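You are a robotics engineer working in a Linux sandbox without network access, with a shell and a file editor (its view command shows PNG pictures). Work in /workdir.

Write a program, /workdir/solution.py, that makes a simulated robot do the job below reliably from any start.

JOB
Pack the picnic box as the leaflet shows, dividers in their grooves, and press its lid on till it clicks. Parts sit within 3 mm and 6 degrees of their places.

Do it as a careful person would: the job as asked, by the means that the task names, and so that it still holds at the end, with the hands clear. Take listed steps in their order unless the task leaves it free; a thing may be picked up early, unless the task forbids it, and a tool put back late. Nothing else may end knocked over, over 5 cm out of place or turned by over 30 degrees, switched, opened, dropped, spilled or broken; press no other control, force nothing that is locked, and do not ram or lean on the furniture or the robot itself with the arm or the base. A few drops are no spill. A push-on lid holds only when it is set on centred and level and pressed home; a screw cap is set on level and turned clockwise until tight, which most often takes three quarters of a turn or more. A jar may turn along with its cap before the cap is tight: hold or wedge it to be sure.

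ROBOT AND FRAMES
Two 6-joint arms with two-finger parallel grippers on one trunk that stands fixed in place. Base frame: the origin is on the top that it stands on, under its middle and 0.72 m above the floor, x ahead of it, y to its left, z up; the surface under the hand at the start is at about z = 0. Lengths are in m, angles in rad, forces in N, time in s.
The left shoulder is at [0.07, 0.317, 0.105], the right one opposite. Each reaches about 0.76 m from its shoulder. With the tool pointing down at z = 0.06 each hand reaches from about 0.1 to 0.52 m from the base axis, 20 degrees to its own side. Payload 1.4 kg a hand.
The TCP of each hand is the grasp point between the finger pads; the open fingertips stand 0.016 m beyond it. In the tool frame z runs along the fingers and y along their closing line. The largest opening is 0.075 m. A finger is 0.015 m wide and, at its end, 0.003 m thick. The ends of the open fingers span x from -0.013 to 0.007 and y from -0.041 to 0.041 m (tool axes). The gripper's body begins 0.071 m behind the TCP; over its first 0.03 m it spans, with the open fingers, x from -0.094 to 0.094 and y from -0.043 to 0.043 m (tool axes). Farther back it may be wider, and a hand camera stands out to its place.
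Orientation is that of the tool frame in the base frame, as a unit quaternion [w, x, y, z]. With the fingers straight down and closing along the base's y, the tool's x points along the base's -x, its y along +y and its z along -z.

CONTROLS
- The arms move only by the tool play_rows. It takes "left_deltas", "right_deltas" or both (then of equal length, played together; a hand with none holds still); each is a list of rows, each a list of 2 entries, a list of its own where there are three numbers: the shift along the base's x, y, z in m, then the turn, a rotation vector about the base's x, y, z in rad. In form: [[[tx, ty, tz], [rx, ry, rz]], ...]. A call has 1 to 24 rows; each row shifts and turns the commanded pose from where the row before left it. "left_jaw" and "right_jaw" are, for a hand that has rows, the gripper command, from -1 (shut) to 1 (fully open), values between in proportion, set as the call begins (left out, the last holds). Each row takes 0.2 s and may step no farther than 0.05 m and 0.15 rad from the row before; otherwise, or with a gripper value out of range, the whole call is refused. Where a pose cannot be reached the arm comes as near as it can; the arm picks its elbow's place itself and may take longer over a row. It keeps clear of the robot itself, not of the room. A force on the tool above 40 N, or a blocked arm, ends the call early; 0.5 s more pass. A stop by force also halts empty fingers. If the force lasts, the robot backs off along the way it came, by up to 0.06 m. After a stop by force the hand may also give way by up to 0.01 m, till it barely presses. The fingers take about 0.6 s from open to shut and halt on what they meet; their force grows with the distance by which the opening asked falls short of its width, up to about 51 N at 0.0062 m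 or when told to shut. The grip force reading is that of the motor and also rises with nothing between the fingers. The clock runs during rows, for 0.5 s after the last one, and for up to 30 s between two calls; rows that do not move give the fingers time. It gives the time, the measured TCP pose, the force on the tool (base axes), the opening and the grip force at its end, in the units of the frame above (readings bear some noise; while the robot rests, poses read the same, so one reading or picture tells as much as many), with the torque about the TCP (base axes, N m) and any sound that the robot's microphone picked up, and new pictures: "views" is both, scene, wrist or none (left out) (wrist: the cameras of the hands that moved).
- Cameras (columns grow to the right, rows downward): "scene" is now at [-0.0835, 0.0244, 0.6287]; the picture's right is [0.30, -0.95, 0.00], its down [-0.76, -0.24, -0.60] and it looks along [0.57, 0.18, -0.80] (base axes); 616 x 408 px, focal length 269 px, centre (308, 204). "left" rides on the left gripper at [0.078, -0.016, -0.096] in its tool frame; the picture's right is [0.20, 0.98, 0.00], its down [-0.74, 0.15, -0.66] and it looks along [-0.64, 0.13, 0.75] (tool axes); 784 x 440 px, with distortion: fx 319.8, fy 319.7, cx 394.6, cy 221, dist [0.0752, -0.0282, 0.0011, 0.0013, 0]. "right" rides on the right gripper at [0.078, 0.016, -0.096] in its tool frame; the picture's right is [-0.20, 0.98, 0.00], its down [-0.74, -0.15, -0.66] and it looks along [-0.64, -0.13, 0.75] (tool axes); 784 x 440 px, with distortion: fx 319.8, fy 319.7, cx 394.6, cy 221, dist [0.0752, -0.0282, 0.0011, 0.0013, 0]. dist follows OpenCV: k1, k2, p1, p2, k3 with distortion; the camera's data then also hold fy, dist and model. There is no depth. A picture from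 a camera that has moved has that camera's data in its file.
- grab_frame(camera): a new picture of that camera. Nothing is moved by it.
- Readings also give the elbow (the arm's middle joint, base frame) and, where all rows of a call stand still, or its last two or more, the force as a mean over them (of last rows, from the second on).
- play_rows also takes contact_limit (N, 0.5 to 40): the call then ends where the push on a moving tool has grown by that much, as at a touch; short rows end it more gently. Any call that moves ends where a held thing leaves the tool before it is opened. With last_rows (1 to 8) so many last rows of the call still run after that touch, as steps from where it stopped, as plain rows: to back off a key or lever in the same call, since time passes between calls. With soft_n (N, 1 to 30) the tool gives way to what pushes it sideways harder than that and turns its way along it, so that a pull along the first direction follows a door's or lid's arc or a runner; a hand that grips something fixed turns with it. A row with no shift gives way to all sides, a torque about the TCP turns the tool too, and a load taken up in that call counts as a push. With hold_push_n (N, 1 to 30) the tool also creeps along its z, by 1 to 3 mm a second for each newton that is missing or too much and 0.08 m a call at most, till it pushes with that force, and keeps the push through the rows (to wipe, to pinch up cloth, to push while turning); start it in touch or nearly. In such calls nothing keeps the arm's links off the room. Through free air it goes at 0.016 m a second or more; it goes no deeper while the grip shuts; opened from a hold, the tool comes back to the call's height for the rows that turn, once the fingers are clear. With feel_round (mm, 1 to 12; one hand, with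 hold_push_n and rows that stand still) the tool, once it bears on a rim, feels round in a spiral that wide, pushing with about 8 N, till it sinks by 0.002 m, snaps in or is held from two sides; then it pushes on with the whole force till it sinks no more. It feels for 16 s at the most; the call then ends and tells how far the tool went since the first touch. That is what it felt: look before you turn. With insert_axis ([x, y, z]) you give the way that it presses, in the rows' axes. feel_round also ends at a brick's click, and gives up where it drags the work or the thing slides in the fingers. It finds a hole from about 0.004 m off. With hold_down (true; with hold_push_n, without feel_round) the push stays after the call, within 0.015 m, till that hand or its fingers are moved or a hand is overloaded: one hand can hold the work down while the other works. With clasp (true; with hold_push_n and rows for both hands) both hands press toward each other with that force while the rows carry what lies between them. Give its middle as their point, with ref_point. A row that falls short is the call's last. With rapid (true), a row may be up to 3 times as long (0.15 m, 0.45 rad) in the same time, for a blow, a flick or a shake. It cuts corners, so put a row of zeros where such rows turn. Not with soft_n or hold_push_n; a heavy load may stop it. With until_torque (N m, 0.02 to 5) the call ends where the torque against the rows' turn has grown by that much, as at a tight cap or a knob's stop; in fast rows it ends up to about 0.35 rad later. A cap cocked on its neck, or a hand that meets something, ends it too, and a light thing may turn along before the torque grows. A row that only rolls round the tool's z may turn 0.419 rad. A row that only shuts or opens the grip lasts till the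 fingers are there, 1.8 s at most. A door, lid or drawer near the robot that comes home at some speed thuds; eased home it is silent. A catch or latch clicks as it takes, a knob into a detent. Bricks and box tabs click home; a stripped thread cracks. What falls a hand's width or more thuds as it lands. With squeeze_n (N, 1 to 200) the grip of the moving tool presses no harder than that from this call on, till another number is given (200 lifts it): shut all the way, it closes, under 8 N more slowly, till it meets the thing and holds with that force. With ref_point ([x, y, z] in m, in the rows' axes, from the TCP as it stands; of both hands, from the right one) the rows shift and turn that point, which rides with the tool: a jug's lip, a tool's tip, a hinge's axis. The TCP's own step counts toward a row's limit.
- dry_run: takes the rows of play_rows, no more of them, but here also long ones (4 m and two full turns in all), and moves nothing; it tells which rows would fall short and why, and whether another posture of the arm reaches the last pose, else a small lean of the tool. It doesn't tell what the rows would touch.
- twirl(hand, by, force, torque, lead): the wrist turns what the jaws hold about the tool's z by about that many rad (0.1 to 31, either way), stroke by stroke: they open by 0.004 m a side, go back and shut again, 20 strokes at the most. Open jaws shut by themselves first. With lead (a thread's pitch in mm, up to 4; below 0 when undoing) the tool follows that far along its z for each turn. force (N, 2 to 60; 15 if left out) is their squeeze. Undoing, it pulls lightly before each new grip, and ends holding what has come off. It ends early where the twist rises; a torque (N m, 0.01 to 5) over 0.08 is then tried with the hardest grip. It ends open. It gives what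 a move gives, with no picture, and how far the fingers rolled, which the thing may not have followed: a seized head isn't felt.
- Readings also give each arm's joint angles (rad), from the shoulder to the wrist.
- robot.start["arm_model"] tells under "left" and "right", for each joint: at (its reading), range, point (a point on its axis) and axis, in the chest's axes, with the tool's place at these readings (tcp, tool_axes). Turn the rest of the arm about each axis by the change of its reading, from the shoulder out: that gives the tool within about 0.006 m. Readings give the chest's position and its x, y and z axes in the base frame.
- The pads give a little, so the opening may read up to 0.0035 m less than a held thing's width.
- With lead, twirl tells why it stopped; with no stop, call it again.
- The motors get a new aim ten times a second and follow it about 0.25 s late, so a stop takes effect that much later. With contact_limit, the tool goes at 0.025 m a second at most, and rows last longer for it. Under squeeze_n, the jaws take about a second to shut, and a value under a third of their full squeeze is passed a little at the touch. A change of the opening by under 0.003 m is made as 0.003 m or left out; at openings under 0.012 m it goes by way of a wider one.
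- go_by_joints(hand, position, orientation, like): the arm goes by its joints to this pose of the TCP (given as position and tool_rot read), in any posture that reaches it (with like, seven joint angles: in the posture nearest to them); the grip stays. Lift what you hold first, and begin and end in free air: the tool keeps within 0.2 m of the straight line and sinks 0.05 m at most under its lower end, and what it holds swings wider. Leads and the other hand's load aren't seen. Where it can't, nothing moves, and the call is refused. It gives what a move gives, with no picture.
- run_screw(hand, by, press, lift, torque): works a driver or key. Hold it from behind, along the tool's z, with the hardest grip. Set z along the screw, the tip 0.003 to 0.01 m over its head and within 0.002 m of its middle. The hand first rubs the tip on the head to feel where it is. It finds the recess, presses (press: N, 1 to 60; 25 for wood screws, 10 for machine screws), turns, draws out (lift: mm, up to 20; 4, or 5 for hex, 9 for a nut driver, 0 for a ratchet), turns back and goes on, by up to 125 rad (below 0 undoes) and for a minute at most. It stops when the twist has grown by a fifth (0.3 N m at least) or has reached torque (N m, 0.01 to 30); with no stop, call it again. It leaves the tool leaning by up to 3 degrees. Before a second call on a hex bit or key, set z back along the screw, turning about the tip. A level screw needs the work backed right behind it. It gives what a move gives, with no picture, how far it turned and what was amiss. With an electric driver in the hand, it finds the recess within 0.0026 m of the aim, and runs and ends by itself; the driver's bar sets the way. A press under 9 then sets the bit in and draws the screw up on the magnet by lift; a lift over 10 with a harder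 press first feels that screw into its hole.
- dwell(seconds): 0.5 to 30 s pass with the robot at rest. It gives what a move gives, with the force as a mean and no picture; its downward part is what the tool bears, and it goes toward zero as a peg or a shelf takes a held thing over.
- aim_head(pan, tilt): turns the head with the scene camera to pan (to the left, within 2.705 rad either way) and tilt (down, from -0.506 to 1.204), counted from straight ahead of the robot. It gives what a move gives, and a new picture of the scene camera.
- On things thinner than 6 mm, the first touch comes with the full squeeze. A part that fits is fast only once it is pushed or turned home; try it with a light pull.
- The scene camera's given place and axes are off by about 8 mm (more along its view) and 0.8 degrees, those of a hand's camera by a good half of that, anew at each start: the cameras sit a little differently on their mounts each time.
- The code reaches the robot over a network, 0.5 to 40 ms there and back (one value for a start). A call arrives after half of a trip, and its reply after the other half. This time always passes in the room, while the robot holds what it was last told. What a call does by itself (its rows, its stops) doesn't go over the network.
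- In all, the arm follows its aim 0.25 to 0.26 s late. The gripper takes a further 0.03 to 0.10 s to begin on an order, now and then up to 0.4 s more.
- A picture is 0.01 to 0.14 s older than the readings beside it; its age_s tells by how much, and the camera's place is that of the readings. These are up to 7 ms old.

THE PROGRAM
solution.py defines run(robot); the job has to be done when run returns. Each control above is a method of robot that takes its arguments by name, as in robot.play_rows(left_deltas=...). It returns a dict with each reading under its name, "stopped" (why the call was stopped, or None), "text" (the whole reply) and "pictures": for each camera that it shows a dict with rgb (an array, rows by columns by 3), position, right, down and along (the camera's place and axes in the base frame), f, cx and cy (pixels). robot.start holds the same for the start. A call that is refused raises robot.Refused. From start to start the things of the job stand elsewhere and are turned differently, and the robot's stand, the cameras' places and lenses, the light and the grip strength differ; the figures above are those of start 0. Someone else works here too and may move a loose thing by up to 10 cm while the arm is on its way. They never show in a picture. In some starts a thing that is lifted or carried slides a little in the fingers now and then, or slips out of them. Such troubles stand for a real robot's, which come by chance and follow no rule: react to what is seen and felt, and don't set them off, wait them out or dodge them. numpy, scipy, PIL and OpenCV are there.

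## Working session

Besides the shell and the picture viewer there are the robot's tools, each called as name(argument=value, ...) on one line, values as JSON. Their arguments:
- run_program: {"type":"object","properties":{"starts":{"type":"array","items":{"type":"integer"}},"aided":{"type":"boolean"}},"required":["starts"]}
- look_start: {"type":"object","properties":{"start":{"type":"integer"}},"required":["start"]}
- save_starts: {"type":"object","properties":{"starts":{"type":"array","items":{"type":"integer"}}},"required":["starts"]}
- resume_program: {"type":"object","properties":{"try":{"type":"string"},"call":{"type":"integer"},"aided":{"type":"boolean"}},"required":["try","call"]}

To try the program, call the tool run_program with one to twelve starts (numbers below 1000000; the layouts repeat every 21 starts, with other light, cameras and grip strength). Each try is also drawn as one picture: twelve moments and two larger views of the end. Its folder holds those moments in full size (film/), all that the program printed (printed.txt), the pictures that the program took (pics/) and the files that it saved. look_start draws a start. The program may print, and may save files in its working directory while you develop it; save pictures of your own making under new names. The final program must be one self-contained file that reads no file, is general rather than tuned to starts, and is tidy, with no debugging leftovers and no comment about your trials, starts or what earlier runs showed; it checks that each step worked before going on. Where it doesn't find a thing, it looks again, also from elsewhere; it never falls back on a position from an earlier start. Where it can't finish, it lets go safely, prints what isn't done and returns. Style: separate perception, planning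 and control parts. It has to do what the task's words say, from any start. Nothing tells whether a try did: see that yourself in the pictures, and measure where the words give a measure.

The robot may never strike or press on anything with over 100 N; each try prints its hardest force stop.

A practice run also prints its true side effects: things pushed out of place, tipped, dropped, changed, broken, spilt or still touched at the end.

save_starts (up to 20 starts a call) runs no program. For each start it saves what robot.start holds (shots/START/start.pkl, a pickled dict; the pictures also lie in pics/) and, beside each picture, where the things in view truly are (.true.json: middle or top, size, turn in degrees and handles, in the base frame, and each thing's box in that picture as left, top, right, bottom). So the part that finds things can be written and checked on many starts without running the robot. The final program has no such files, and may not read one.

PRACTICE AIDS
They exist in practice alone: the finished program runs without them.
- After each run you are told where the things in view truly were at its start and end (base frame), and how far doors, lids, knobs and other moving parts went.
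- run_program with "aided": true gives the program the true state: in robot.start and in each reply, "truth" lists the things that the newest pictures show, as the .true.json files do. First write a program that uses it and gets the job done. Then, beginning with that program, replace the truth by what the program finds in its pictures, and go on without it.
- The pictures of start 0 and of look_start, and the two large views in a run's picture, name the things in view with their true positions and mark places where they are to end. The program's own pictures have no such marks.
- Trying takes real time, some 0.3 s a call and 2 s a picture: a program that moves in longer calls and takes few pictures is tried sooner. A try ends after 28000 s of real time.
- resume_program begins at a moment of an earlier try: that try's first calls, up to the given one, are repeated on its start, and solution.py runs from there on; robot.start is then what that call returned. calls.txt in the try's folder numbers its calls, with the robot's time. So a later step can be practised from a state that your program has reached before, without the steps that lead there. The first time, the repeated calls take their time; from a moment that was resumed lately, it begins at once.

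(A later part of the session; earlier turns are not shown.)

```bash
cd /workdir; ls; wc -l src/*; cat src/a_geom.py src/b_parts.py
```

```text
__pycache__
a.py
b.py
ba0.py
build.py
col.py
dev.py
e.py
fing.py
fit0.py
lag.py
lag2.py
main.py
mont.py
pics
rd.py
rec.py
rect.py
replay.py
runs
shots
snap.py
sol_rec.py
solution.py
src
start0
sub.py
t_fing.py
t_fing2.py
t_log.py
t_plan.py
t_scene.py
tune.py
v
viz.py
zm.py
zoom.py
   91 src/a_geom.py
  235 src/b_parts.py
  249 src/c_image.py
  533 src/d_scene.py
  319 src/e_plan.py
  423 src/f_control.py
 1850 total
"""Pack the picnic box as its leaflet shows and press the lid on.

The file has five parts: geometry, the catalogue of parts, perception, planning and control.
Poses are 4 x 4 matrices, twists are (shift, turn), and lengths are in metres.
"""
import contextlib
import copy
import itertools
from collections import Counter
from dataclasses import dataclass

import cv2
import numpy as np
from scipy.spatial import ConvexHull
from scipy.spatial.transform import Rotation

MM = 1e-3
DEG = np.pi / 180
PRINT = False  #DEV
log = checkpoint = lambda *a: None  #DEV


# ======================================================================================
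# Geometry
# ======================================================================================

def norm(v):
    return np.sqrt((v * v).sum(-1))


def frame(rotation=np.eye(3), position=(0, 0, 0)):
    pose = np.eye(4)
    pose[:3, :3], pose[:3, 3] = rotation, position
    return pose


def shift(x=0.0, y=0.0, z=0.0):
    return frame(position=(x, y, z))


def turn(axis, angle):
    """Turn about the axis 0, 1 or 2; an array of angles gives an array of poses."""
    i, j = (axis + 1) % 3, (axis + 2) % 3
    pose = np.tile(np.eye(4), np.shape(angle) + (1, 1))
    pose[..., i, i] = pose[..., j, j] = np.cos(angle)
    pose[..., j, i], pose[..., i, j] = np.sin(angle), -np.sin(angle)
    return pose


def inverse(pose):
    return np.linalg.inv(pose)


def carry(pose, points):
    return points @ np.swapaxes(pose[..., :3, :3], -1, -2) + pose[..., None, :3, 3]


def rotvec(rotation):
    return Rotation.from_matrix(rotation).as_rotvec()


def twisted(twist):
    return frame(cv2.Rodrigues(np.array(twist[3:], float))[0], twist[:3])


def twist_of(pose):
    return np.r_[pose[:3, 3], rotvec(pose[:3, :3])]


def step_between(start, end):
    """Shift and turn, in the outer axes, that lead from one pose to the other."""
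    return np.r_[end[:3, 3] - start[:3, 3], rotvec(end[:3, :3] @ start[:3, :3].T)]


def stepped(pose, step):
    return frame(twisted(step)[:3, :3] @ pose[:3, :3], pose[:3, 3] + step[:3])


def adjoint(pose):
    rotation = pose[:3, :3]
    out = np.zeros((6, 6))
    out[:3, :3] = out[3:, 3:] = rotation
    out[:3, 3:] = np.cross(pose[:3, 3], rotation.T).T
    return out


def spread(shifts, turns):
    """Standard deviations of a twist, given in millimetres and degrees."""
    return np.r_[np.ones(3) * shifts * MM, np.ones(3) * turns * DEG]


# ======================================================================================
# Catalogue: the robot's build, the parts, and the plan on the leaflet
# ======================================================================================

class Solid:
    """A convex piece, stacked from rounded rectangles (z, half x, half y, corner[, x, y]) in mm.

    With a wall it is hollow and open at the top. Its faces across y mirror their background, and so
    show no outline, when they are seen at a sine below its gloss.
    """

    def __init__(self, paint, layers, wall=0.0, at=(0, 0), capped=False, gloss=0.0):
        self.paint, self.wall, self.capped, self.gloss = paint, wall * MM, capped, gloss
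        self.layers = np.array([(*row, *at)[:6] for row in layers], float) * MM
        angle = np.concatenate([np.linspace(k, k + 1, 9) for k in range(4)]) * np.pi / 2
        side = np.repeat([(1, 1), (-1, 1), (-1, -1), (1, -1)], 9, axis=0)
        ring = np.c_[np.cos(angle), np.sin(angle)]
        points = np.vstack([np.c_[side * (hx - r, hy - r) + ring * r + (x, y), np.full(36, z)]
                            for z, hx, hy, r, x, y in self.layers])
        hull = ConvexHull(points)
        self.points = points[hull.vertices]
        self.planes = np.unique(hull.equations.round(6), axis=0)
        self.low, self.high = points.min(0), points.max(0)
        self.centre, self.radius = (self.low + self.high) / 2, norm(self.high - self.low) / 2
        face, corner = np.nonzero(hull.neighbors > np.arange(len(hull.neighbors))[:, None])
        edges = points[hull.simplices[face[:, None], (corner[:, None] + (1, 2)) % 3]]
        sides = hull.equations[np.c_[face, hull.neighbors[face, corner]], :3]
        twist = (np.cross(sides[:, 0], sides[:, 1]) * (edges[:, 1] - edges[:, 0])).sum(1)
        sides[twist < 0] = sides[twist < 0, ::-1]
        self.edges, self.sides = edges[abs(twist) > 1e-8], sides[abs(twist) > 1e-8]
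        z, hx, hy, r = layers[-1][:4]
        inset = wall - max(self.high[0] / MM - hx, 0)
        self.mouth = Solid(paint, [(z - k, hx - inset, hy - inset, r - inset) for k in (0.5, 0.4)]) if wall else None

    def squashed(self, axis, factor):
        """A copy for the eye, scaled along an axis through the origin."""
        scale, other = np.eye(3) + (factor - 1) * np.outer(axis, axis), copy.copy(self)
        other.points, other.edges = self.points @ scale, self.edges @ scale
        other.sides = self.sides @ np.linalg.inv(scale)
        other.planes = np.c_[self.planes[:, :3] @ np.linalg.inv(scale), self.planes[:, 3]]
        other.mouth = self.mouth and self.mouth.squashed(axis, factor)
        return other

    def distance(self, points):
        """Signed distance of points from the surface."""
        z = points[..., 2]
        hx, hy, r, x, y = (np.interp(z, self.layers[:, 0], c) for c in self.layers.T[1:])
        side = _corner_distance(abs(points[..., 0] - x) - hx + r, abs(points[..., 1] - y) - hy + r) - r
        if self.wall:
            side = abs(side + self.wall / 2) - self.wall / 2
        return _corner_distance(side, np.maximum(z - self.high[2], self.low[2] - z))

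    def blocks(self, eye, points, margin):
        """Which sight lines from the eye to the points pass through this piece."""
        room = margin - self.planes[:, :3] @ eye - self.planes[:, 3]
        rate = (points - eye) @ self.planes[:, :3].T
        with np.errstate(divide="ignore", invalid="ignore"):
            reach = room / rate
        enter = np.where(rate < 0, reach, 0).max(1)
        hit = enter < np.where(rate > 0, reach, 1).min(1).clip(max=1)
        if self.wall:
            entry = eye + (points - eye) * enter[:, None]
            hit &= self.distance(entry) < 2 * margin + 0.5 * MM
        return hit


def _corner_distance(a, b):
    return np.hypot(a.clip(0), b.clip(0)) + np.maximum(a, b).clip(max=0)


def block(paint, hx, hy, low, high, corner=0.0, edge=0.0, **more):
    """A box or cylinder whose top and bottom edges are rounded by edge."""
    arc = [(edge * (1 - np.cos(a)), edge * (1 - np.sin(a))) for a in np.linspace(0, np.pi / 2, 4 if edge else 1)]
    rows = [(low + up, cut) for up, cut in arc] + [(high - up, cut) for up, cut in arc[::-1]]
    return Solid(paint, [(z, hx - cut, hy - cut, max(corner - cut, 0)) for z, cut in rows], **more)


def lathe(paint, profile, **more):
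    return Solid(paint, [(z, r, r, r) for z, r in profile], **more)


@dataclass(eq=False)
class Kind:
    """A sort of thing. Its origin is the middle of its foot; a flat one is held across its y axis."""
    name: str
    solids: list
    is_round: bool = False
    topples: tuple = ()     # angles about its y axis at which it can also rest
    bites: tuple = ()       # heights in mm at which the pads may take it, the best first
    squeeze: float = 3.2    # grip force in N

    def __post_init__(self):
        self.points = np.vstack([s.points for s in self.solids])
        self.half = self.points.max(0)[:2]
        self.height = self.points[:, 2].max()
        self.middle = np.array([0, 0, self.height / 2])
        self.radius = norm(self.points - self.middle).max()
        self.small = self.radius < 35 * MM


def divider(name, paint, half):
    layers = [(0, half, 1.4, 0), (21.2, half, 1.4, 0), (34, half - 11.9, 1.4, 0)]
    return Kind(name, [Solid(paint, layers, gloss=0.4)], bites=(22, 26), squeeze=40)


def cup(name, paint):
    return Kind(name, [lathe(paint, [(0, 18), (22.3, 23.4)], wall=1.5), lathe("floor", [(0.5, 16), (1.5, 16)])], True, bites=(14, 18))


def cake(name, paint):
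    profile = [(0, 12.5), (1, 13.4), (5, 14.3), (12, 14.9), (20, 14.6), (25, 14), (28, 12.6), (30, 10.2), (31, 4)]
    return Kind(name, [lathe(paint, profile)], True, (90,), (17, 22, 24, 26))


def lid_rim():
    """Four bars, each the hull of the skirt that goes over the box and the flange that rests on it."""
    section = [(0, 0, 1.5), (6, 0, 5.6), (8.2, 0, 5.6), (9, 1.2, 5.6)]
    bars = []
    for side in (-1, 1):
        bars.append(Solid("rim", [(z, 96.7, (b - a) / 2, 0, 0, side * (72.7 - (a + b) / 2)) for z, a, b in section]))
        bars.append(Solid("rim", [(z, (b - a) / 2, 70.9, 0, side * (98.9 - (a + b) / 2), 0) for z, a, b in section]))
    return bars


# Pieces painted "plain" or "floor" hide what lies behind them but are not fitted; "clear" ones are only obstacles.
MAT = Kind("mat", [block("mat", 400, 150, 0, 6)])
LEAFLET = Kind("leaflet", [block("paper", 209, 1, 0, 297)])
RACK = Kind("rack", [block("plain", 102, 42, 0, 12)])
CLOTH = Kind("cloth", [block("clear", 65, 65, 0, 45, 65, 20)], True)
RIBS = [(89.6, 19, 2.4, 4.5), (-89.6, 19, 2.4, 4.5), (16, 12.2, 4.5, 2.8), (16, -63.5, 4.5, 2.5)]
BOX = Kind("box", [block("yellow", 95, 69, 0, 26, 5, 1, wall=3), block("floor", 91, 65, 1, 4)]
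           + [block("clear", hx, hy, 3, 25, at=(x, y)) for x, y, hx, hy in RIBS])
LID = Kind("lid", [block("yellow", 25, 8, 30.8, 49, 3.2, 3.2), *lid_rim(), block("clear", 96, 70, 9, 31)],
           bites=(40, 43), squeeze=45)
LONG_DIVIDER, SHORT_DIVIDER = divider("long divider", "green", 91.5), divider("short divider", "orange", 41)
ROLL = Kind("roll", [block("dark", 17.9, 17.9, 0, 30, 17.9, 0.4, capped=True), lathe("rice", [(29.9, 16.9), (30, 16.9)])],
            True, (90,), (17, 21, 23, 25))
BLUE_CUP, RED_CUP = cup("blue cup", "blue"), cup("red cup", "red")
PINK_CAKE, GREEN_CAKE = cake("pink cake", "pink"), cake("green cake", "lime")
OMELETTE = Kind("omelette", [block("yellow", 9.55, 21.1, 0, 29, 5, 4.8)], False, (90,), (16, 20, 23))
BOTTLE = Kind("bottle", [lathe("dark", [(0, 9.2), (1.1, 10.3), (26, 10.3), (28, 8)]),
                         lathe("red", [(28, 6.9), (38, 6.9), (39, 6)])], True, (90,), (18, 22), 10)
TRUNK = lathe("clear", [(0, 55), (25, 55), (26, 35), (600, 35)])
FOOT = block("clear", 55, 55, 0, 140, 55)
FLOOR, CUP_FLOOR = 4 * MM, 1.5 * MM
DIVIDERS = (LONG_DIVIDER, SHORT_DIVIDER)
RACK_FLOOR = 9 * MM

# The leaflet, in its order: (part, place along and across the box in mm, turn in degrees).
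PLAN = [(LONG_DIVIDER, 0, 19, 0), (SHORT_DIVIDER, 16, -24.5, 90),
        (ROLL, -63, 43.5, 0), (ROLL, -21, 43.5, 0), (ROLL, 21, 43.5, 0), (ROLL, 63, 43.5, 0),
        (BLUE_CUP, -64, -25, 0), (RED_CUP, -13, -25, 0), (PINK_CAKE, -64, -25, 0), (GREEN_CAKE, -13, -25, 0),
        (OMELETTE, 32.3, -25, 0), (OMELETTE, 54.2, -25, 0), (BOTTLE, 79.5, -25, 0)]

# A finger's section along the tool's z, in mm: (z, back x, front x, inner y, outer y).
FINGER = np.array([(-55, -92, 10, 3.2, 30), (-47, -64, 7, 3.3, 23), (-32.4, -48, 5.7, 2.1, 16.9),
                   (-11.5, -29, 5.7, 0.7, 8), (2, -16.5, 5.7, -0.1, 5.5), (15.8, -3.2, 5.7, -0.1, 2.8)])
PALM = block("plain", 54, 68, -95, -53, at=(-41, 0))
OPEN = 75 * MM
BITE = np.array([-1.3, 0, 10.5]) * MM   # the spot on the pads that is brought to a part


def finger_solids(width):
    solids = []
    for side in (-1, 1):
        rows = [(z, (front - back) / 2, (outer - inner) / 2, 0, (front + back) / 2,
                 side * (outer + inner + width / MM) / 2) for z, back, front, inner, outer in FINGER]
        solids += [Solid("grey" if low[0] > -40 else "plain", (low, high)) for low, high in zip(rows, rows[1:])]
    return solids + [PALM]


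# Hue in degrees, saturation (below 0 for cool hues) and value, as (none, full, full, none) bounds.
PAINTS = {
    "mat": (None, (-0.6, -0.45, 0.2, 0.33), (0.15, 0.25, 0.85, 1.0)),
    "paper": (None, (-0.3, -0.2, 0.25, 0.38), (0.4, 0.55, 2, 3)),
    "rice": (None, (-0.3, -0.2, 0.36, 0.5), (0.35, 0.5, 2, 3)),
    "grey": (None, (-0.6, -0.4, 0.5, 1.0), (-1, 0, 0.33, 0.48)),
    "dark": (None, None, (-1, 0, 0.2, 0.32)),
    "yellow": ((31, 37, 58, 66), (0.5, 0.68, 2, 3), (0.12, 0.22, 2, 3)),
    "rim": ((25, 33, 60, 75), (0.12, 0.5, 2, 3), (0.2, 0.32, 2, 3)),
    "orange": ((12, 18, 29, 34), (0.62, 0.76, 2, 3), (0.15, 0.28, 2, 3)),
    "red": ((-20, -10, 12, 19), (0.5, 0.64, 2, 3), (0.1, 0.2, 2, 3)),
    "pink": ((-30, -15, 14, 23), (0.15, 0.25, 0.56, 0.68), (0.3, 0.45, 2, 3)),
    "lime": ((55, 63, 90, 105), (0.25, 0.38, 0.8, 0.95), (0.18, 0.3, 2, 3)),
    "green": ((58, 68, 125, 140), (0.35, 0.52, 2, 3), (0.06, 0.12, 0.65, 0.85)),
    "teal": ((140, 150, 180, 190), (-3, -2, -0.45, -0.3), (0.08, 0.15, 0.7, 0.9)),
    "blue": ((180, 195, 235, 250), (-3, -2, -0.28, -0.15), (0.05, 0.1, 0.55, 0.7)),
}
MAT_COLOUR = np.array([150.0, 160.0, 160.0])
HANDS = ("left", "right")
DOWN = frame(np.diag([-1.0, 1.0, -1.0]))


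class Linkage:
    """The kinematics of one arm; all methods also take stacks of poses or joint angles."""

    AXES = (2, 1, 1, 1, 0, 2)
    LOW = np.array([-2.5, -1.535, 0.45, -1.535, -1.535, -2.059])
    HIGH = np.array([2.5, 2.059, 3.054, 1.535, 1.535, 2.059])
    SHOULDER, UPPER, FORE, BEND, WRIST = (0.02, 0, 0.105), 0.264, 0.2522, 0.24, 0.074
    TOOL = DOWN @ shift(0.0446, 0, 0.166)

    def __init__(self, model):
        self.base = np.r_[model["point"][0][:2], 0.0]

    def links(self, joints):
        angles = np.moveaxis(joints - (0, 0, self.BEND, np.pi - self.BEND, 0, 0), -1, 0)
        offsets = (self.base, self.SHOULDER, (0, 0, self.UPPER), (0, 0, self.FORE), (0, 0, -self.WRIST), (0, 0, 0))
        moves = [shift(*offset) @ turn(axis, angle) for offset, axis, angle in zip(offsets, self.AXES, angles)]
        return list(itertools.accumulate(moves, np.matmul))

    def tool(self, joints):
        return self.links(joints)[-1] @ self.TOOL

    def joints(self, pose):
        wrist = pose @ inverse(self.TOOL)
        x, y, z = np.moveaxis(wrist[..., :3, 3] - self.base, -1, 0)
        swing = np.arctan2(y, x)
        rest = turn(2, -swing) @ wrist
        pitch = np.arctan2(rest[..., 0, 2], rest[..., 2, 2])
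        out = np.hypot(x, y) + self.WRIST * np.sin(pitch) - self.SHOULDER[0]
        up = z + self.WRIST * np.cos(pitch) - self.SHOULDER[2]
        cosine = (out ** 2 + up ** 2 - self.UPPER ** 2 - self.FORE ** 2) / (2 * self.UPPER * self.FORE)
        bend = np.arccos(np.clip(cosine, -1, 1))
        lean = np.arctan2(out, up) - np.arctan2(self.FORE * np.sin(bend), self.UPPER + self.FORE * np.cos(bend))
        elbow = bend + self.BEND
        return np.stack([swing, lean, elbow, np.pi + pitch - lean - elbow, -np.arcsin(rest[..., 1, 2].clip(-1, 1)),
                         np.arctan2(rest[..., 1, 0], rest[..., 1, 1])], -1)

    def slack(self, pose):
        """The least distance of a joint from its limit at this pose; below 0 when out of reach."""
        joints = self.joints(pose)
        return np.minimum(joints - self.LOW, self.HIGH - joints).min(-1)
```

```bash
cd /workdir; cat src/c_image.py
```

```text
# ======================================================================================
# Perception: pictures and outlines
# ======================================================================================

class Picture:
    """A white-balanced picture with its lens."""

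    def __init__(self, data, gain):
        self.raw = data["rgb"]
        self.rgb = self.raw.astype("f4") * gain.astype("f4")
        self.focal = np.array([data["f"], data.get("fy", data["f"])])
        self.centre = np.array([data["cx"], data["cy"]])
        self.dist = np.array(data.get("dist", np.zeros(5)), float)
        self.size = np.array(self.raw.shape[1::-1])
        smooth = cv2.GaussianBlur(self.rgb, (3, 3), 0.6) / 255
        hue, saturation, value = cv2.split(cv2.cvtColor(smooth, cv2.COLOR_RGB2HSV))
        hue[hue > 300] -= 360
        saturation[hue > 140] *= -1
        self.hsv = hue, saturation, value
        self.field = 1.15 * (self.rays(np.array([(0, 0), self.size]))[:, :2] ** 2).sum(1).max()
        self._paints = {}

    def paint(self, name):
        """How well each pixel matches the paint, from 0 to 1."""
        if name not in self._paints:
            match = np.ones(self.raw.shape[:2], "f4")
            for channel, bounds in zip(self.hsv, PAINTS[name]):
                if bounds:
                    a, b, c, d = bounds
                    match *= np.minimum((channel - a) / (b - a), (d - channel) / (d - c)).clip(0, 1)
            self._paints[name] = match
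        return self._paints[name]

    def pixels(self, points):
        """Pixels of points given in the camera's frame."""
        xy = points[..., :2] / points[..., 2:].clip(1e-4)
        x, y = xy[..., 0], xy[..., 1]
        k1, k2, p1, p2, k3 = self.dist
        r2 = np.minimum(x * x + y * y, self.field)
        tangential = np.stack([2 * p1 * x * y + p2 * (r2 + 2 * x * x), p1 * (r2 + 2 * y * y) + 2 * p2 * x * y], -1)
        radial = 1 + r2 * (k1 + r2 * (k2 + r2 * k3))
        return (xy * radial[..., None] + tangential * (r2 < self.field)[..., None]) * self.focal + self.centre

    def rays(self, pixels):
        flat = ((pixels - self.centre) / self.focal).reshape(-1, 1, 2).astype(float)
        xy = cv2.undistortPoints(flat, np.eye(3), self.dist).reshape(-1, 2)
        return np.c_[xy, np.ones(len(xy))]

    def shows(self, pixels, border=4):
        return ((pixels > border) & (pixels < self.size - 1 - border)).all(-1)


def probe(image, pixels):
    pixels = pixels.astype("f4")
    return cv2.remap(image, pixels[..., 0], pixels[..., 1], cv2.INTER_LINEAR, borderMode=cv2.BORDER_REPLICATE)


def silhouette(picture, solid, pose, spacing, near=0.02):
    """Points on a piece's outline (camera frame) and their outward normals in the picture."""
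    sight = solid.edges.mean(1) + pose[:3, 3] @ pose[:3, :3]
    gloss = solid.gloss * (norm(pose[:3, 3]) < 0.35)
    seen = (solid.sides @ sight[:, :, None])[..., 0] < -gloss * norm(sight)[:, None] * abs(solid.sides[..., 1])
    ends = carry(pose, solid.edges[seen[:, 0] != seen[:, 1]])
    flipped = seen[seen[:, 0] != seen[:, 1], 1]
    ends[flipped] = ends[flipped, ::-1]
    ends = ends[ends[..., 2].max(1) > near]
    if not len(ends):
        return np.zeros((0, 3)), np.zeros((0, 2))
    way = ends[:, ::-1] - ends
    ends = ends + way * ((near - ends[..., 2:]).clip(0) / way[..., 2:].clip(1e-9))
    flat = ends[..., :2] / ends[..., 2:]
    length = norm(flat[:, 1] - flat[:, 0]) * picture.focal[0]
    spacing = np.clip(length.sum() / 40, 1, spacing)
    order = np.argsort(np.arctan2(*(flat.mean(1) - flat.mean((0, 1))).T))
    marks = np.r_[0, np.cumsum(np.maximum(length[order] / spacing, 4 * (gloss > 0)))]
    along = np.arange(0.5, marks[-1])
    i = np.searchsorted(marks, along, "right") - 1
    a, b = ends[order[i], 0], ends[order[i], 1]
    t = ((along - marks[i]) / (marks[i + 1] - marks[i]))[:, None]
    t = t / b[:, 2:] / ((1 - t) / a[:, 2:] + t / b[:, 2:])
    points = a + (b - a) * t
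    pixels = picture.pixels(points)
    tangent = picture.pixels(points + (b - a) * 1e-3) - pixels
    normals = tangent[:, ::-1] * (-1, 1) / norm(tangent)[:, None].clip(1e-12)
    keep = picture.shows(pixels)
    return points[keep], normals[keep]


def walled_outline(picture, solid, pose, spacing):
    """The outline of a hollow piece: a wall that is seen from outside shows the inner edge of its rim."""
    def facing(points):
        local = carry(inverse(pose), points)
        excess = abs(local[:, :2]) - (solid.high[:2] - solid.high[:2].min())
        out = np.sign(local[:, :2]) * (excess / solid.high[:2].min()).clip(0) ** (1 if solid.layers[0, 3] > 0.01 else 9)
        return -((out / norm(out)[:, None]) @ pose[:3, :2].T * points).sum(1) / norm(points), local[:, 2]

    points, normals = silhouette(picture, solid, pose, spacing)
    if norm(pose[:3, 3]) > 0.35:
        return points, normals
    sine, height = facing(points)
    keep = (height > 3 * MM) | (sine > 0.45)
    rim, inward = silhouette(picture, solid.mouth, pose, spacing)
    sharp = facing(rim)[0] > 0
    return np.vstack([points[keep], rim[sharp]]), np.vstack([normals[keep], -inward[sharp]])


def hidden(points, others, margin):
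    """Which points (camera frame) lie behind one of the (solid, pose) pairs."""
    covered = np.zeros(len(points), bool)
    if not others or not len(points):
        return covered
    poses = np.array([pose for _, pose in others])
    centres = carry(poses, np.array([solid.centre for solid, _ in others])[:, None])
    share = ((centres * points).sum(-1) / (points * points).sum(1)).clip(0, 1)
    near = norm(points * share[..., None] - centres) < np.array([[solid.radius + margin] for solid, _ in others])
    for i in np.flatnonzero(near.any(1)):
        back = inverse(poses[i])
        covered[near[i]] |= others[i][0].blocks(back[:3, 3], carry(back, points[near[i]]), margin)
    return covered


class Outline:
    """The visible outline of a thing in a picture, as points fixed to the thing."""

    def __init__(self, picture, solids, pose, others, spacing=4.0):
        self.picture = picture
        found = []
        for solid in (s for s in solids if s.paint in PAINTS):
            points, normals = (walled_outline if solid.wall else silhouette)(picture, solid, pose, spacing)
            beside = points + np.c_[normals, np.zeros(len(points))] * points[:, 2:] * 2 / picture.focal[0]
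            mates = [(s, pose) for s in solids if s is not solid and s.paint != "clear"]
            alike = [(s, p) for s, p in mates if s.paint in (solid.paint, "plain")]
            alike += [(s, p) for s, p in others if solid.paint == "dark" and s.paint in ("grey", "plain")]
            keep = ~hidden(points, mates, -0.3 * MM) & ~hidden(beside * 3, alike, 0.0)
            keep &= ~hidden(points * (1 - 4 * MM / norm(points))[:, None], others, 0.8 * MM)
            if solid.capped:
                keep &= carry(inverse(pose), points)[:, 2] < solid.high[2] - 1.5 * MM
            found.append((points[keep], normals[keep], np.full(keep.sum(), solid.paint)))
        points, self.normals, self.paints = (np.concatenate(c) for c in zip(*found))
        self.points = carry(inverse(pose), points)
        self.pixels = picture.pixels(points)

    def __len__(self):
        return len(self.points)

    def paint_at(self, pixels):
        """The match of each point's own paint at pixels shaped (points, any, 2)."""
        match = np.zeros(pixels.shape[:2], "f4")
        for name in set(self.paints):
            rows = self.paints == name
            match[rows] = probe(self.picture.paint(name), pixels[rows])
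        return match

    def contrast(self, offsets, gap):
        """How well the outline parts its paint from the rest when moved by each offset."""
        pixels, across = self.pixels[:, None] + offsets, self.normals[:, None] * gap
        return (self.paint_at(pixels - across) - self.paint_at(pixels + across)).mean(0)

    def slopes(self, pose):
        """How far each point moves outward, in pixels, per twist of the thing."""
        moves = np.concatenate([np.broadcast_to(np.eye(3)[:, None], (3, len(self), 3)),
                                np.cross(np.eye(3)[:, None], self.points)])
        moved = self.picture.pixels(carry(pose, self.points + 1e-5 * moves))
        return ((moved - self.picture.pixels(carry(pose, self.points))) * self.normals).sum(-1).T / 1e-5

    def edges(self, reach):
        """The likeliest edge within reach pixels of each point: its pixel and its strength."""
        limit = np.ceil(reach.max()) + 2
        steps = np.arange(-limit, limit + 0.1, 0.5)
        lines = self.pixels[:, None] + self.normals[:, None] * steps[:, None]
        sideways = self.normals[:, None, ::-1] * (1, -1)
        colour = sum(probe(self.picture.rgb, lines + sideways * k) for k in (-1, 0, 1)) / 3
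        match = self.paint_at(lines)
        change = colour[:, 2:] - colour[:, :-2]
        jump = norm(change)
        middle, steps = jump[:, 3:-3], steps[4:-4]
        peak = (middle >= jump[:, 2:-4]) & (middle > jump[:, 4:-2]) & self.picture.shows(lines[:, 4:-4], 2)
        inside = np.maximum(match[:, :-8], match[:, 2:-6])
        strength = peak * inside * (1 - 0.75 * match[:, 8:]) * (middle / 14).clip(0, 1)
        best = (strength * (1 - 0.7 * (steps / reach[:, None]) ** 2).clip(0)).argmax(1)
        rows, window = np.arange(len(self)), np.arange(-3, 4)
        near = change[rows[:, None], best[:, None] + 3 + window]
        weight = (near * near[:, 3:4]).sum(-1)
        weight = (weight - 0.4 * weight[:, 3:4]).clip(0) + 1e-9
        offset = steps[best] + 0.5 * (weight * window).sum(1) / weight.sum(1)
        return self.pixels + self.normals * offset[:, None], strength[rows, best] * (abs(steps[best]) < reach)


@dataclass
class Match:
    """A thing's pose in the camera's frame, and what the edges alone say of its twist."""
    pose: np.ndarray
    information: np.ndarray
    pull: np.ndarray
    support: float      # share of the outline that lies on an edge
    contrast: float     # share of it that parts the thing's paint from the rest
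    count: int


def slide_onto(picture, solids, pose, others, reach):
    """Move a pose across the picture to where its outline fits best; gives (pose, contrast)."""
    outline = Outline(picture, solids, pose, others, spacing=8.0)
    if len(outline) < 8:
        return pose, 0.0
    offset = np.zeros(2)
    for pitch in (max(reach / 8, 1.0), max(reach / 24, 0.5)):
        span = np.arange(-reach, reach + 0.01, pitch)
        offsets = np.stack(np.meshgrid(span, span), -1).reshape(-1, 2)
        scores = outline.contrast(offset + offsets, max(1.2, 0.7 * pitch))
        best = np.argmax(scores * (1 - 0.1 * (norm(offsets) / reach) ** 2))
        offset, reach = offset + offsets[best], pitch
    middle = carry(pose, outline.points).mean(0)
    ray = picture.rays(picture.pixels(middle) + offset)[0]
    return shift(*(ray * norm(middle) / norm(ray) - middle)) @ pose, scores[best]


def fit(picture, solids, expected, covariance, others, start=None, rounds=6):
    """Fit an outline to the edges in a picture, given a Gaussian belief about its pose."""
    pose = expected if start is None else start
    prior = np.zeros((7, 7))
    prior[:6, :6], prior[6, 6] = np.linalg.inv(covariance + 1e-12 * np.eye(6)), 1 / 0.25 ** 2
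    widest, swell, match = 60.0 if start is None else 10.0, 0.0, None
    for _ in range(rounds):
        outline = Outline(picture, solids, pose, others)
        if len(outline) < 8:
            return None
        slopes = outline.slopes(pose)
        reach = (3 * np.sqrt(((slopes @ covariance) * slopes).sum(1)) + 1.5).clip(2.5, widest)
        edges, strength = outline.edges(reach)
        slopes = np.c_[slopes, np.ones(len(outline))]
        for scale in np.geomspace(reach.mean() / 2, max(reach.mean() / 8, 0.35), 5):
            miss = ((edges - picture.pixels(carry(pose, outline.points))) * outline.normals).sum(1) - swell
            weight = strength / (1 + (miss / scale) ** 2 / 2) ** 2 / (0.3 + scale) ** 2
            information, pull = slopes.T @ (slopes * weight[:, None]), slopes.T @ (weight * miss)
            away = np.r_[twist_of(inverse(expected) @ pose), swell]
            step = np.linalg.solve(information + prior, pull - prior @ away)
            pose, swell = pose @ twisted(step[:6]), swell + step[6]
        pull += information @ away
        share = information[:6, 6] / (information[6, 6] + prior[6, 6])
        match = Match(pose, information[:6, :6] - np.outer(share, information[6, :6]), pull[:6] - share * pull[6],
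                      np.mean((abs(miss) < 1.0) & (strength > 0.1)), outline.contrast(np.zeros((1, 2)), 1.5)[0],
                      len(outline))
        match.dbg = outline, edges, strength, miss, swell  #DEV
        if reach.max() <= 2.5 and abs(slopes @ step).max() < 0.15:
            break
        widest = max(2.5, min(widest, reach.max()) / 2.2)
    return match
```

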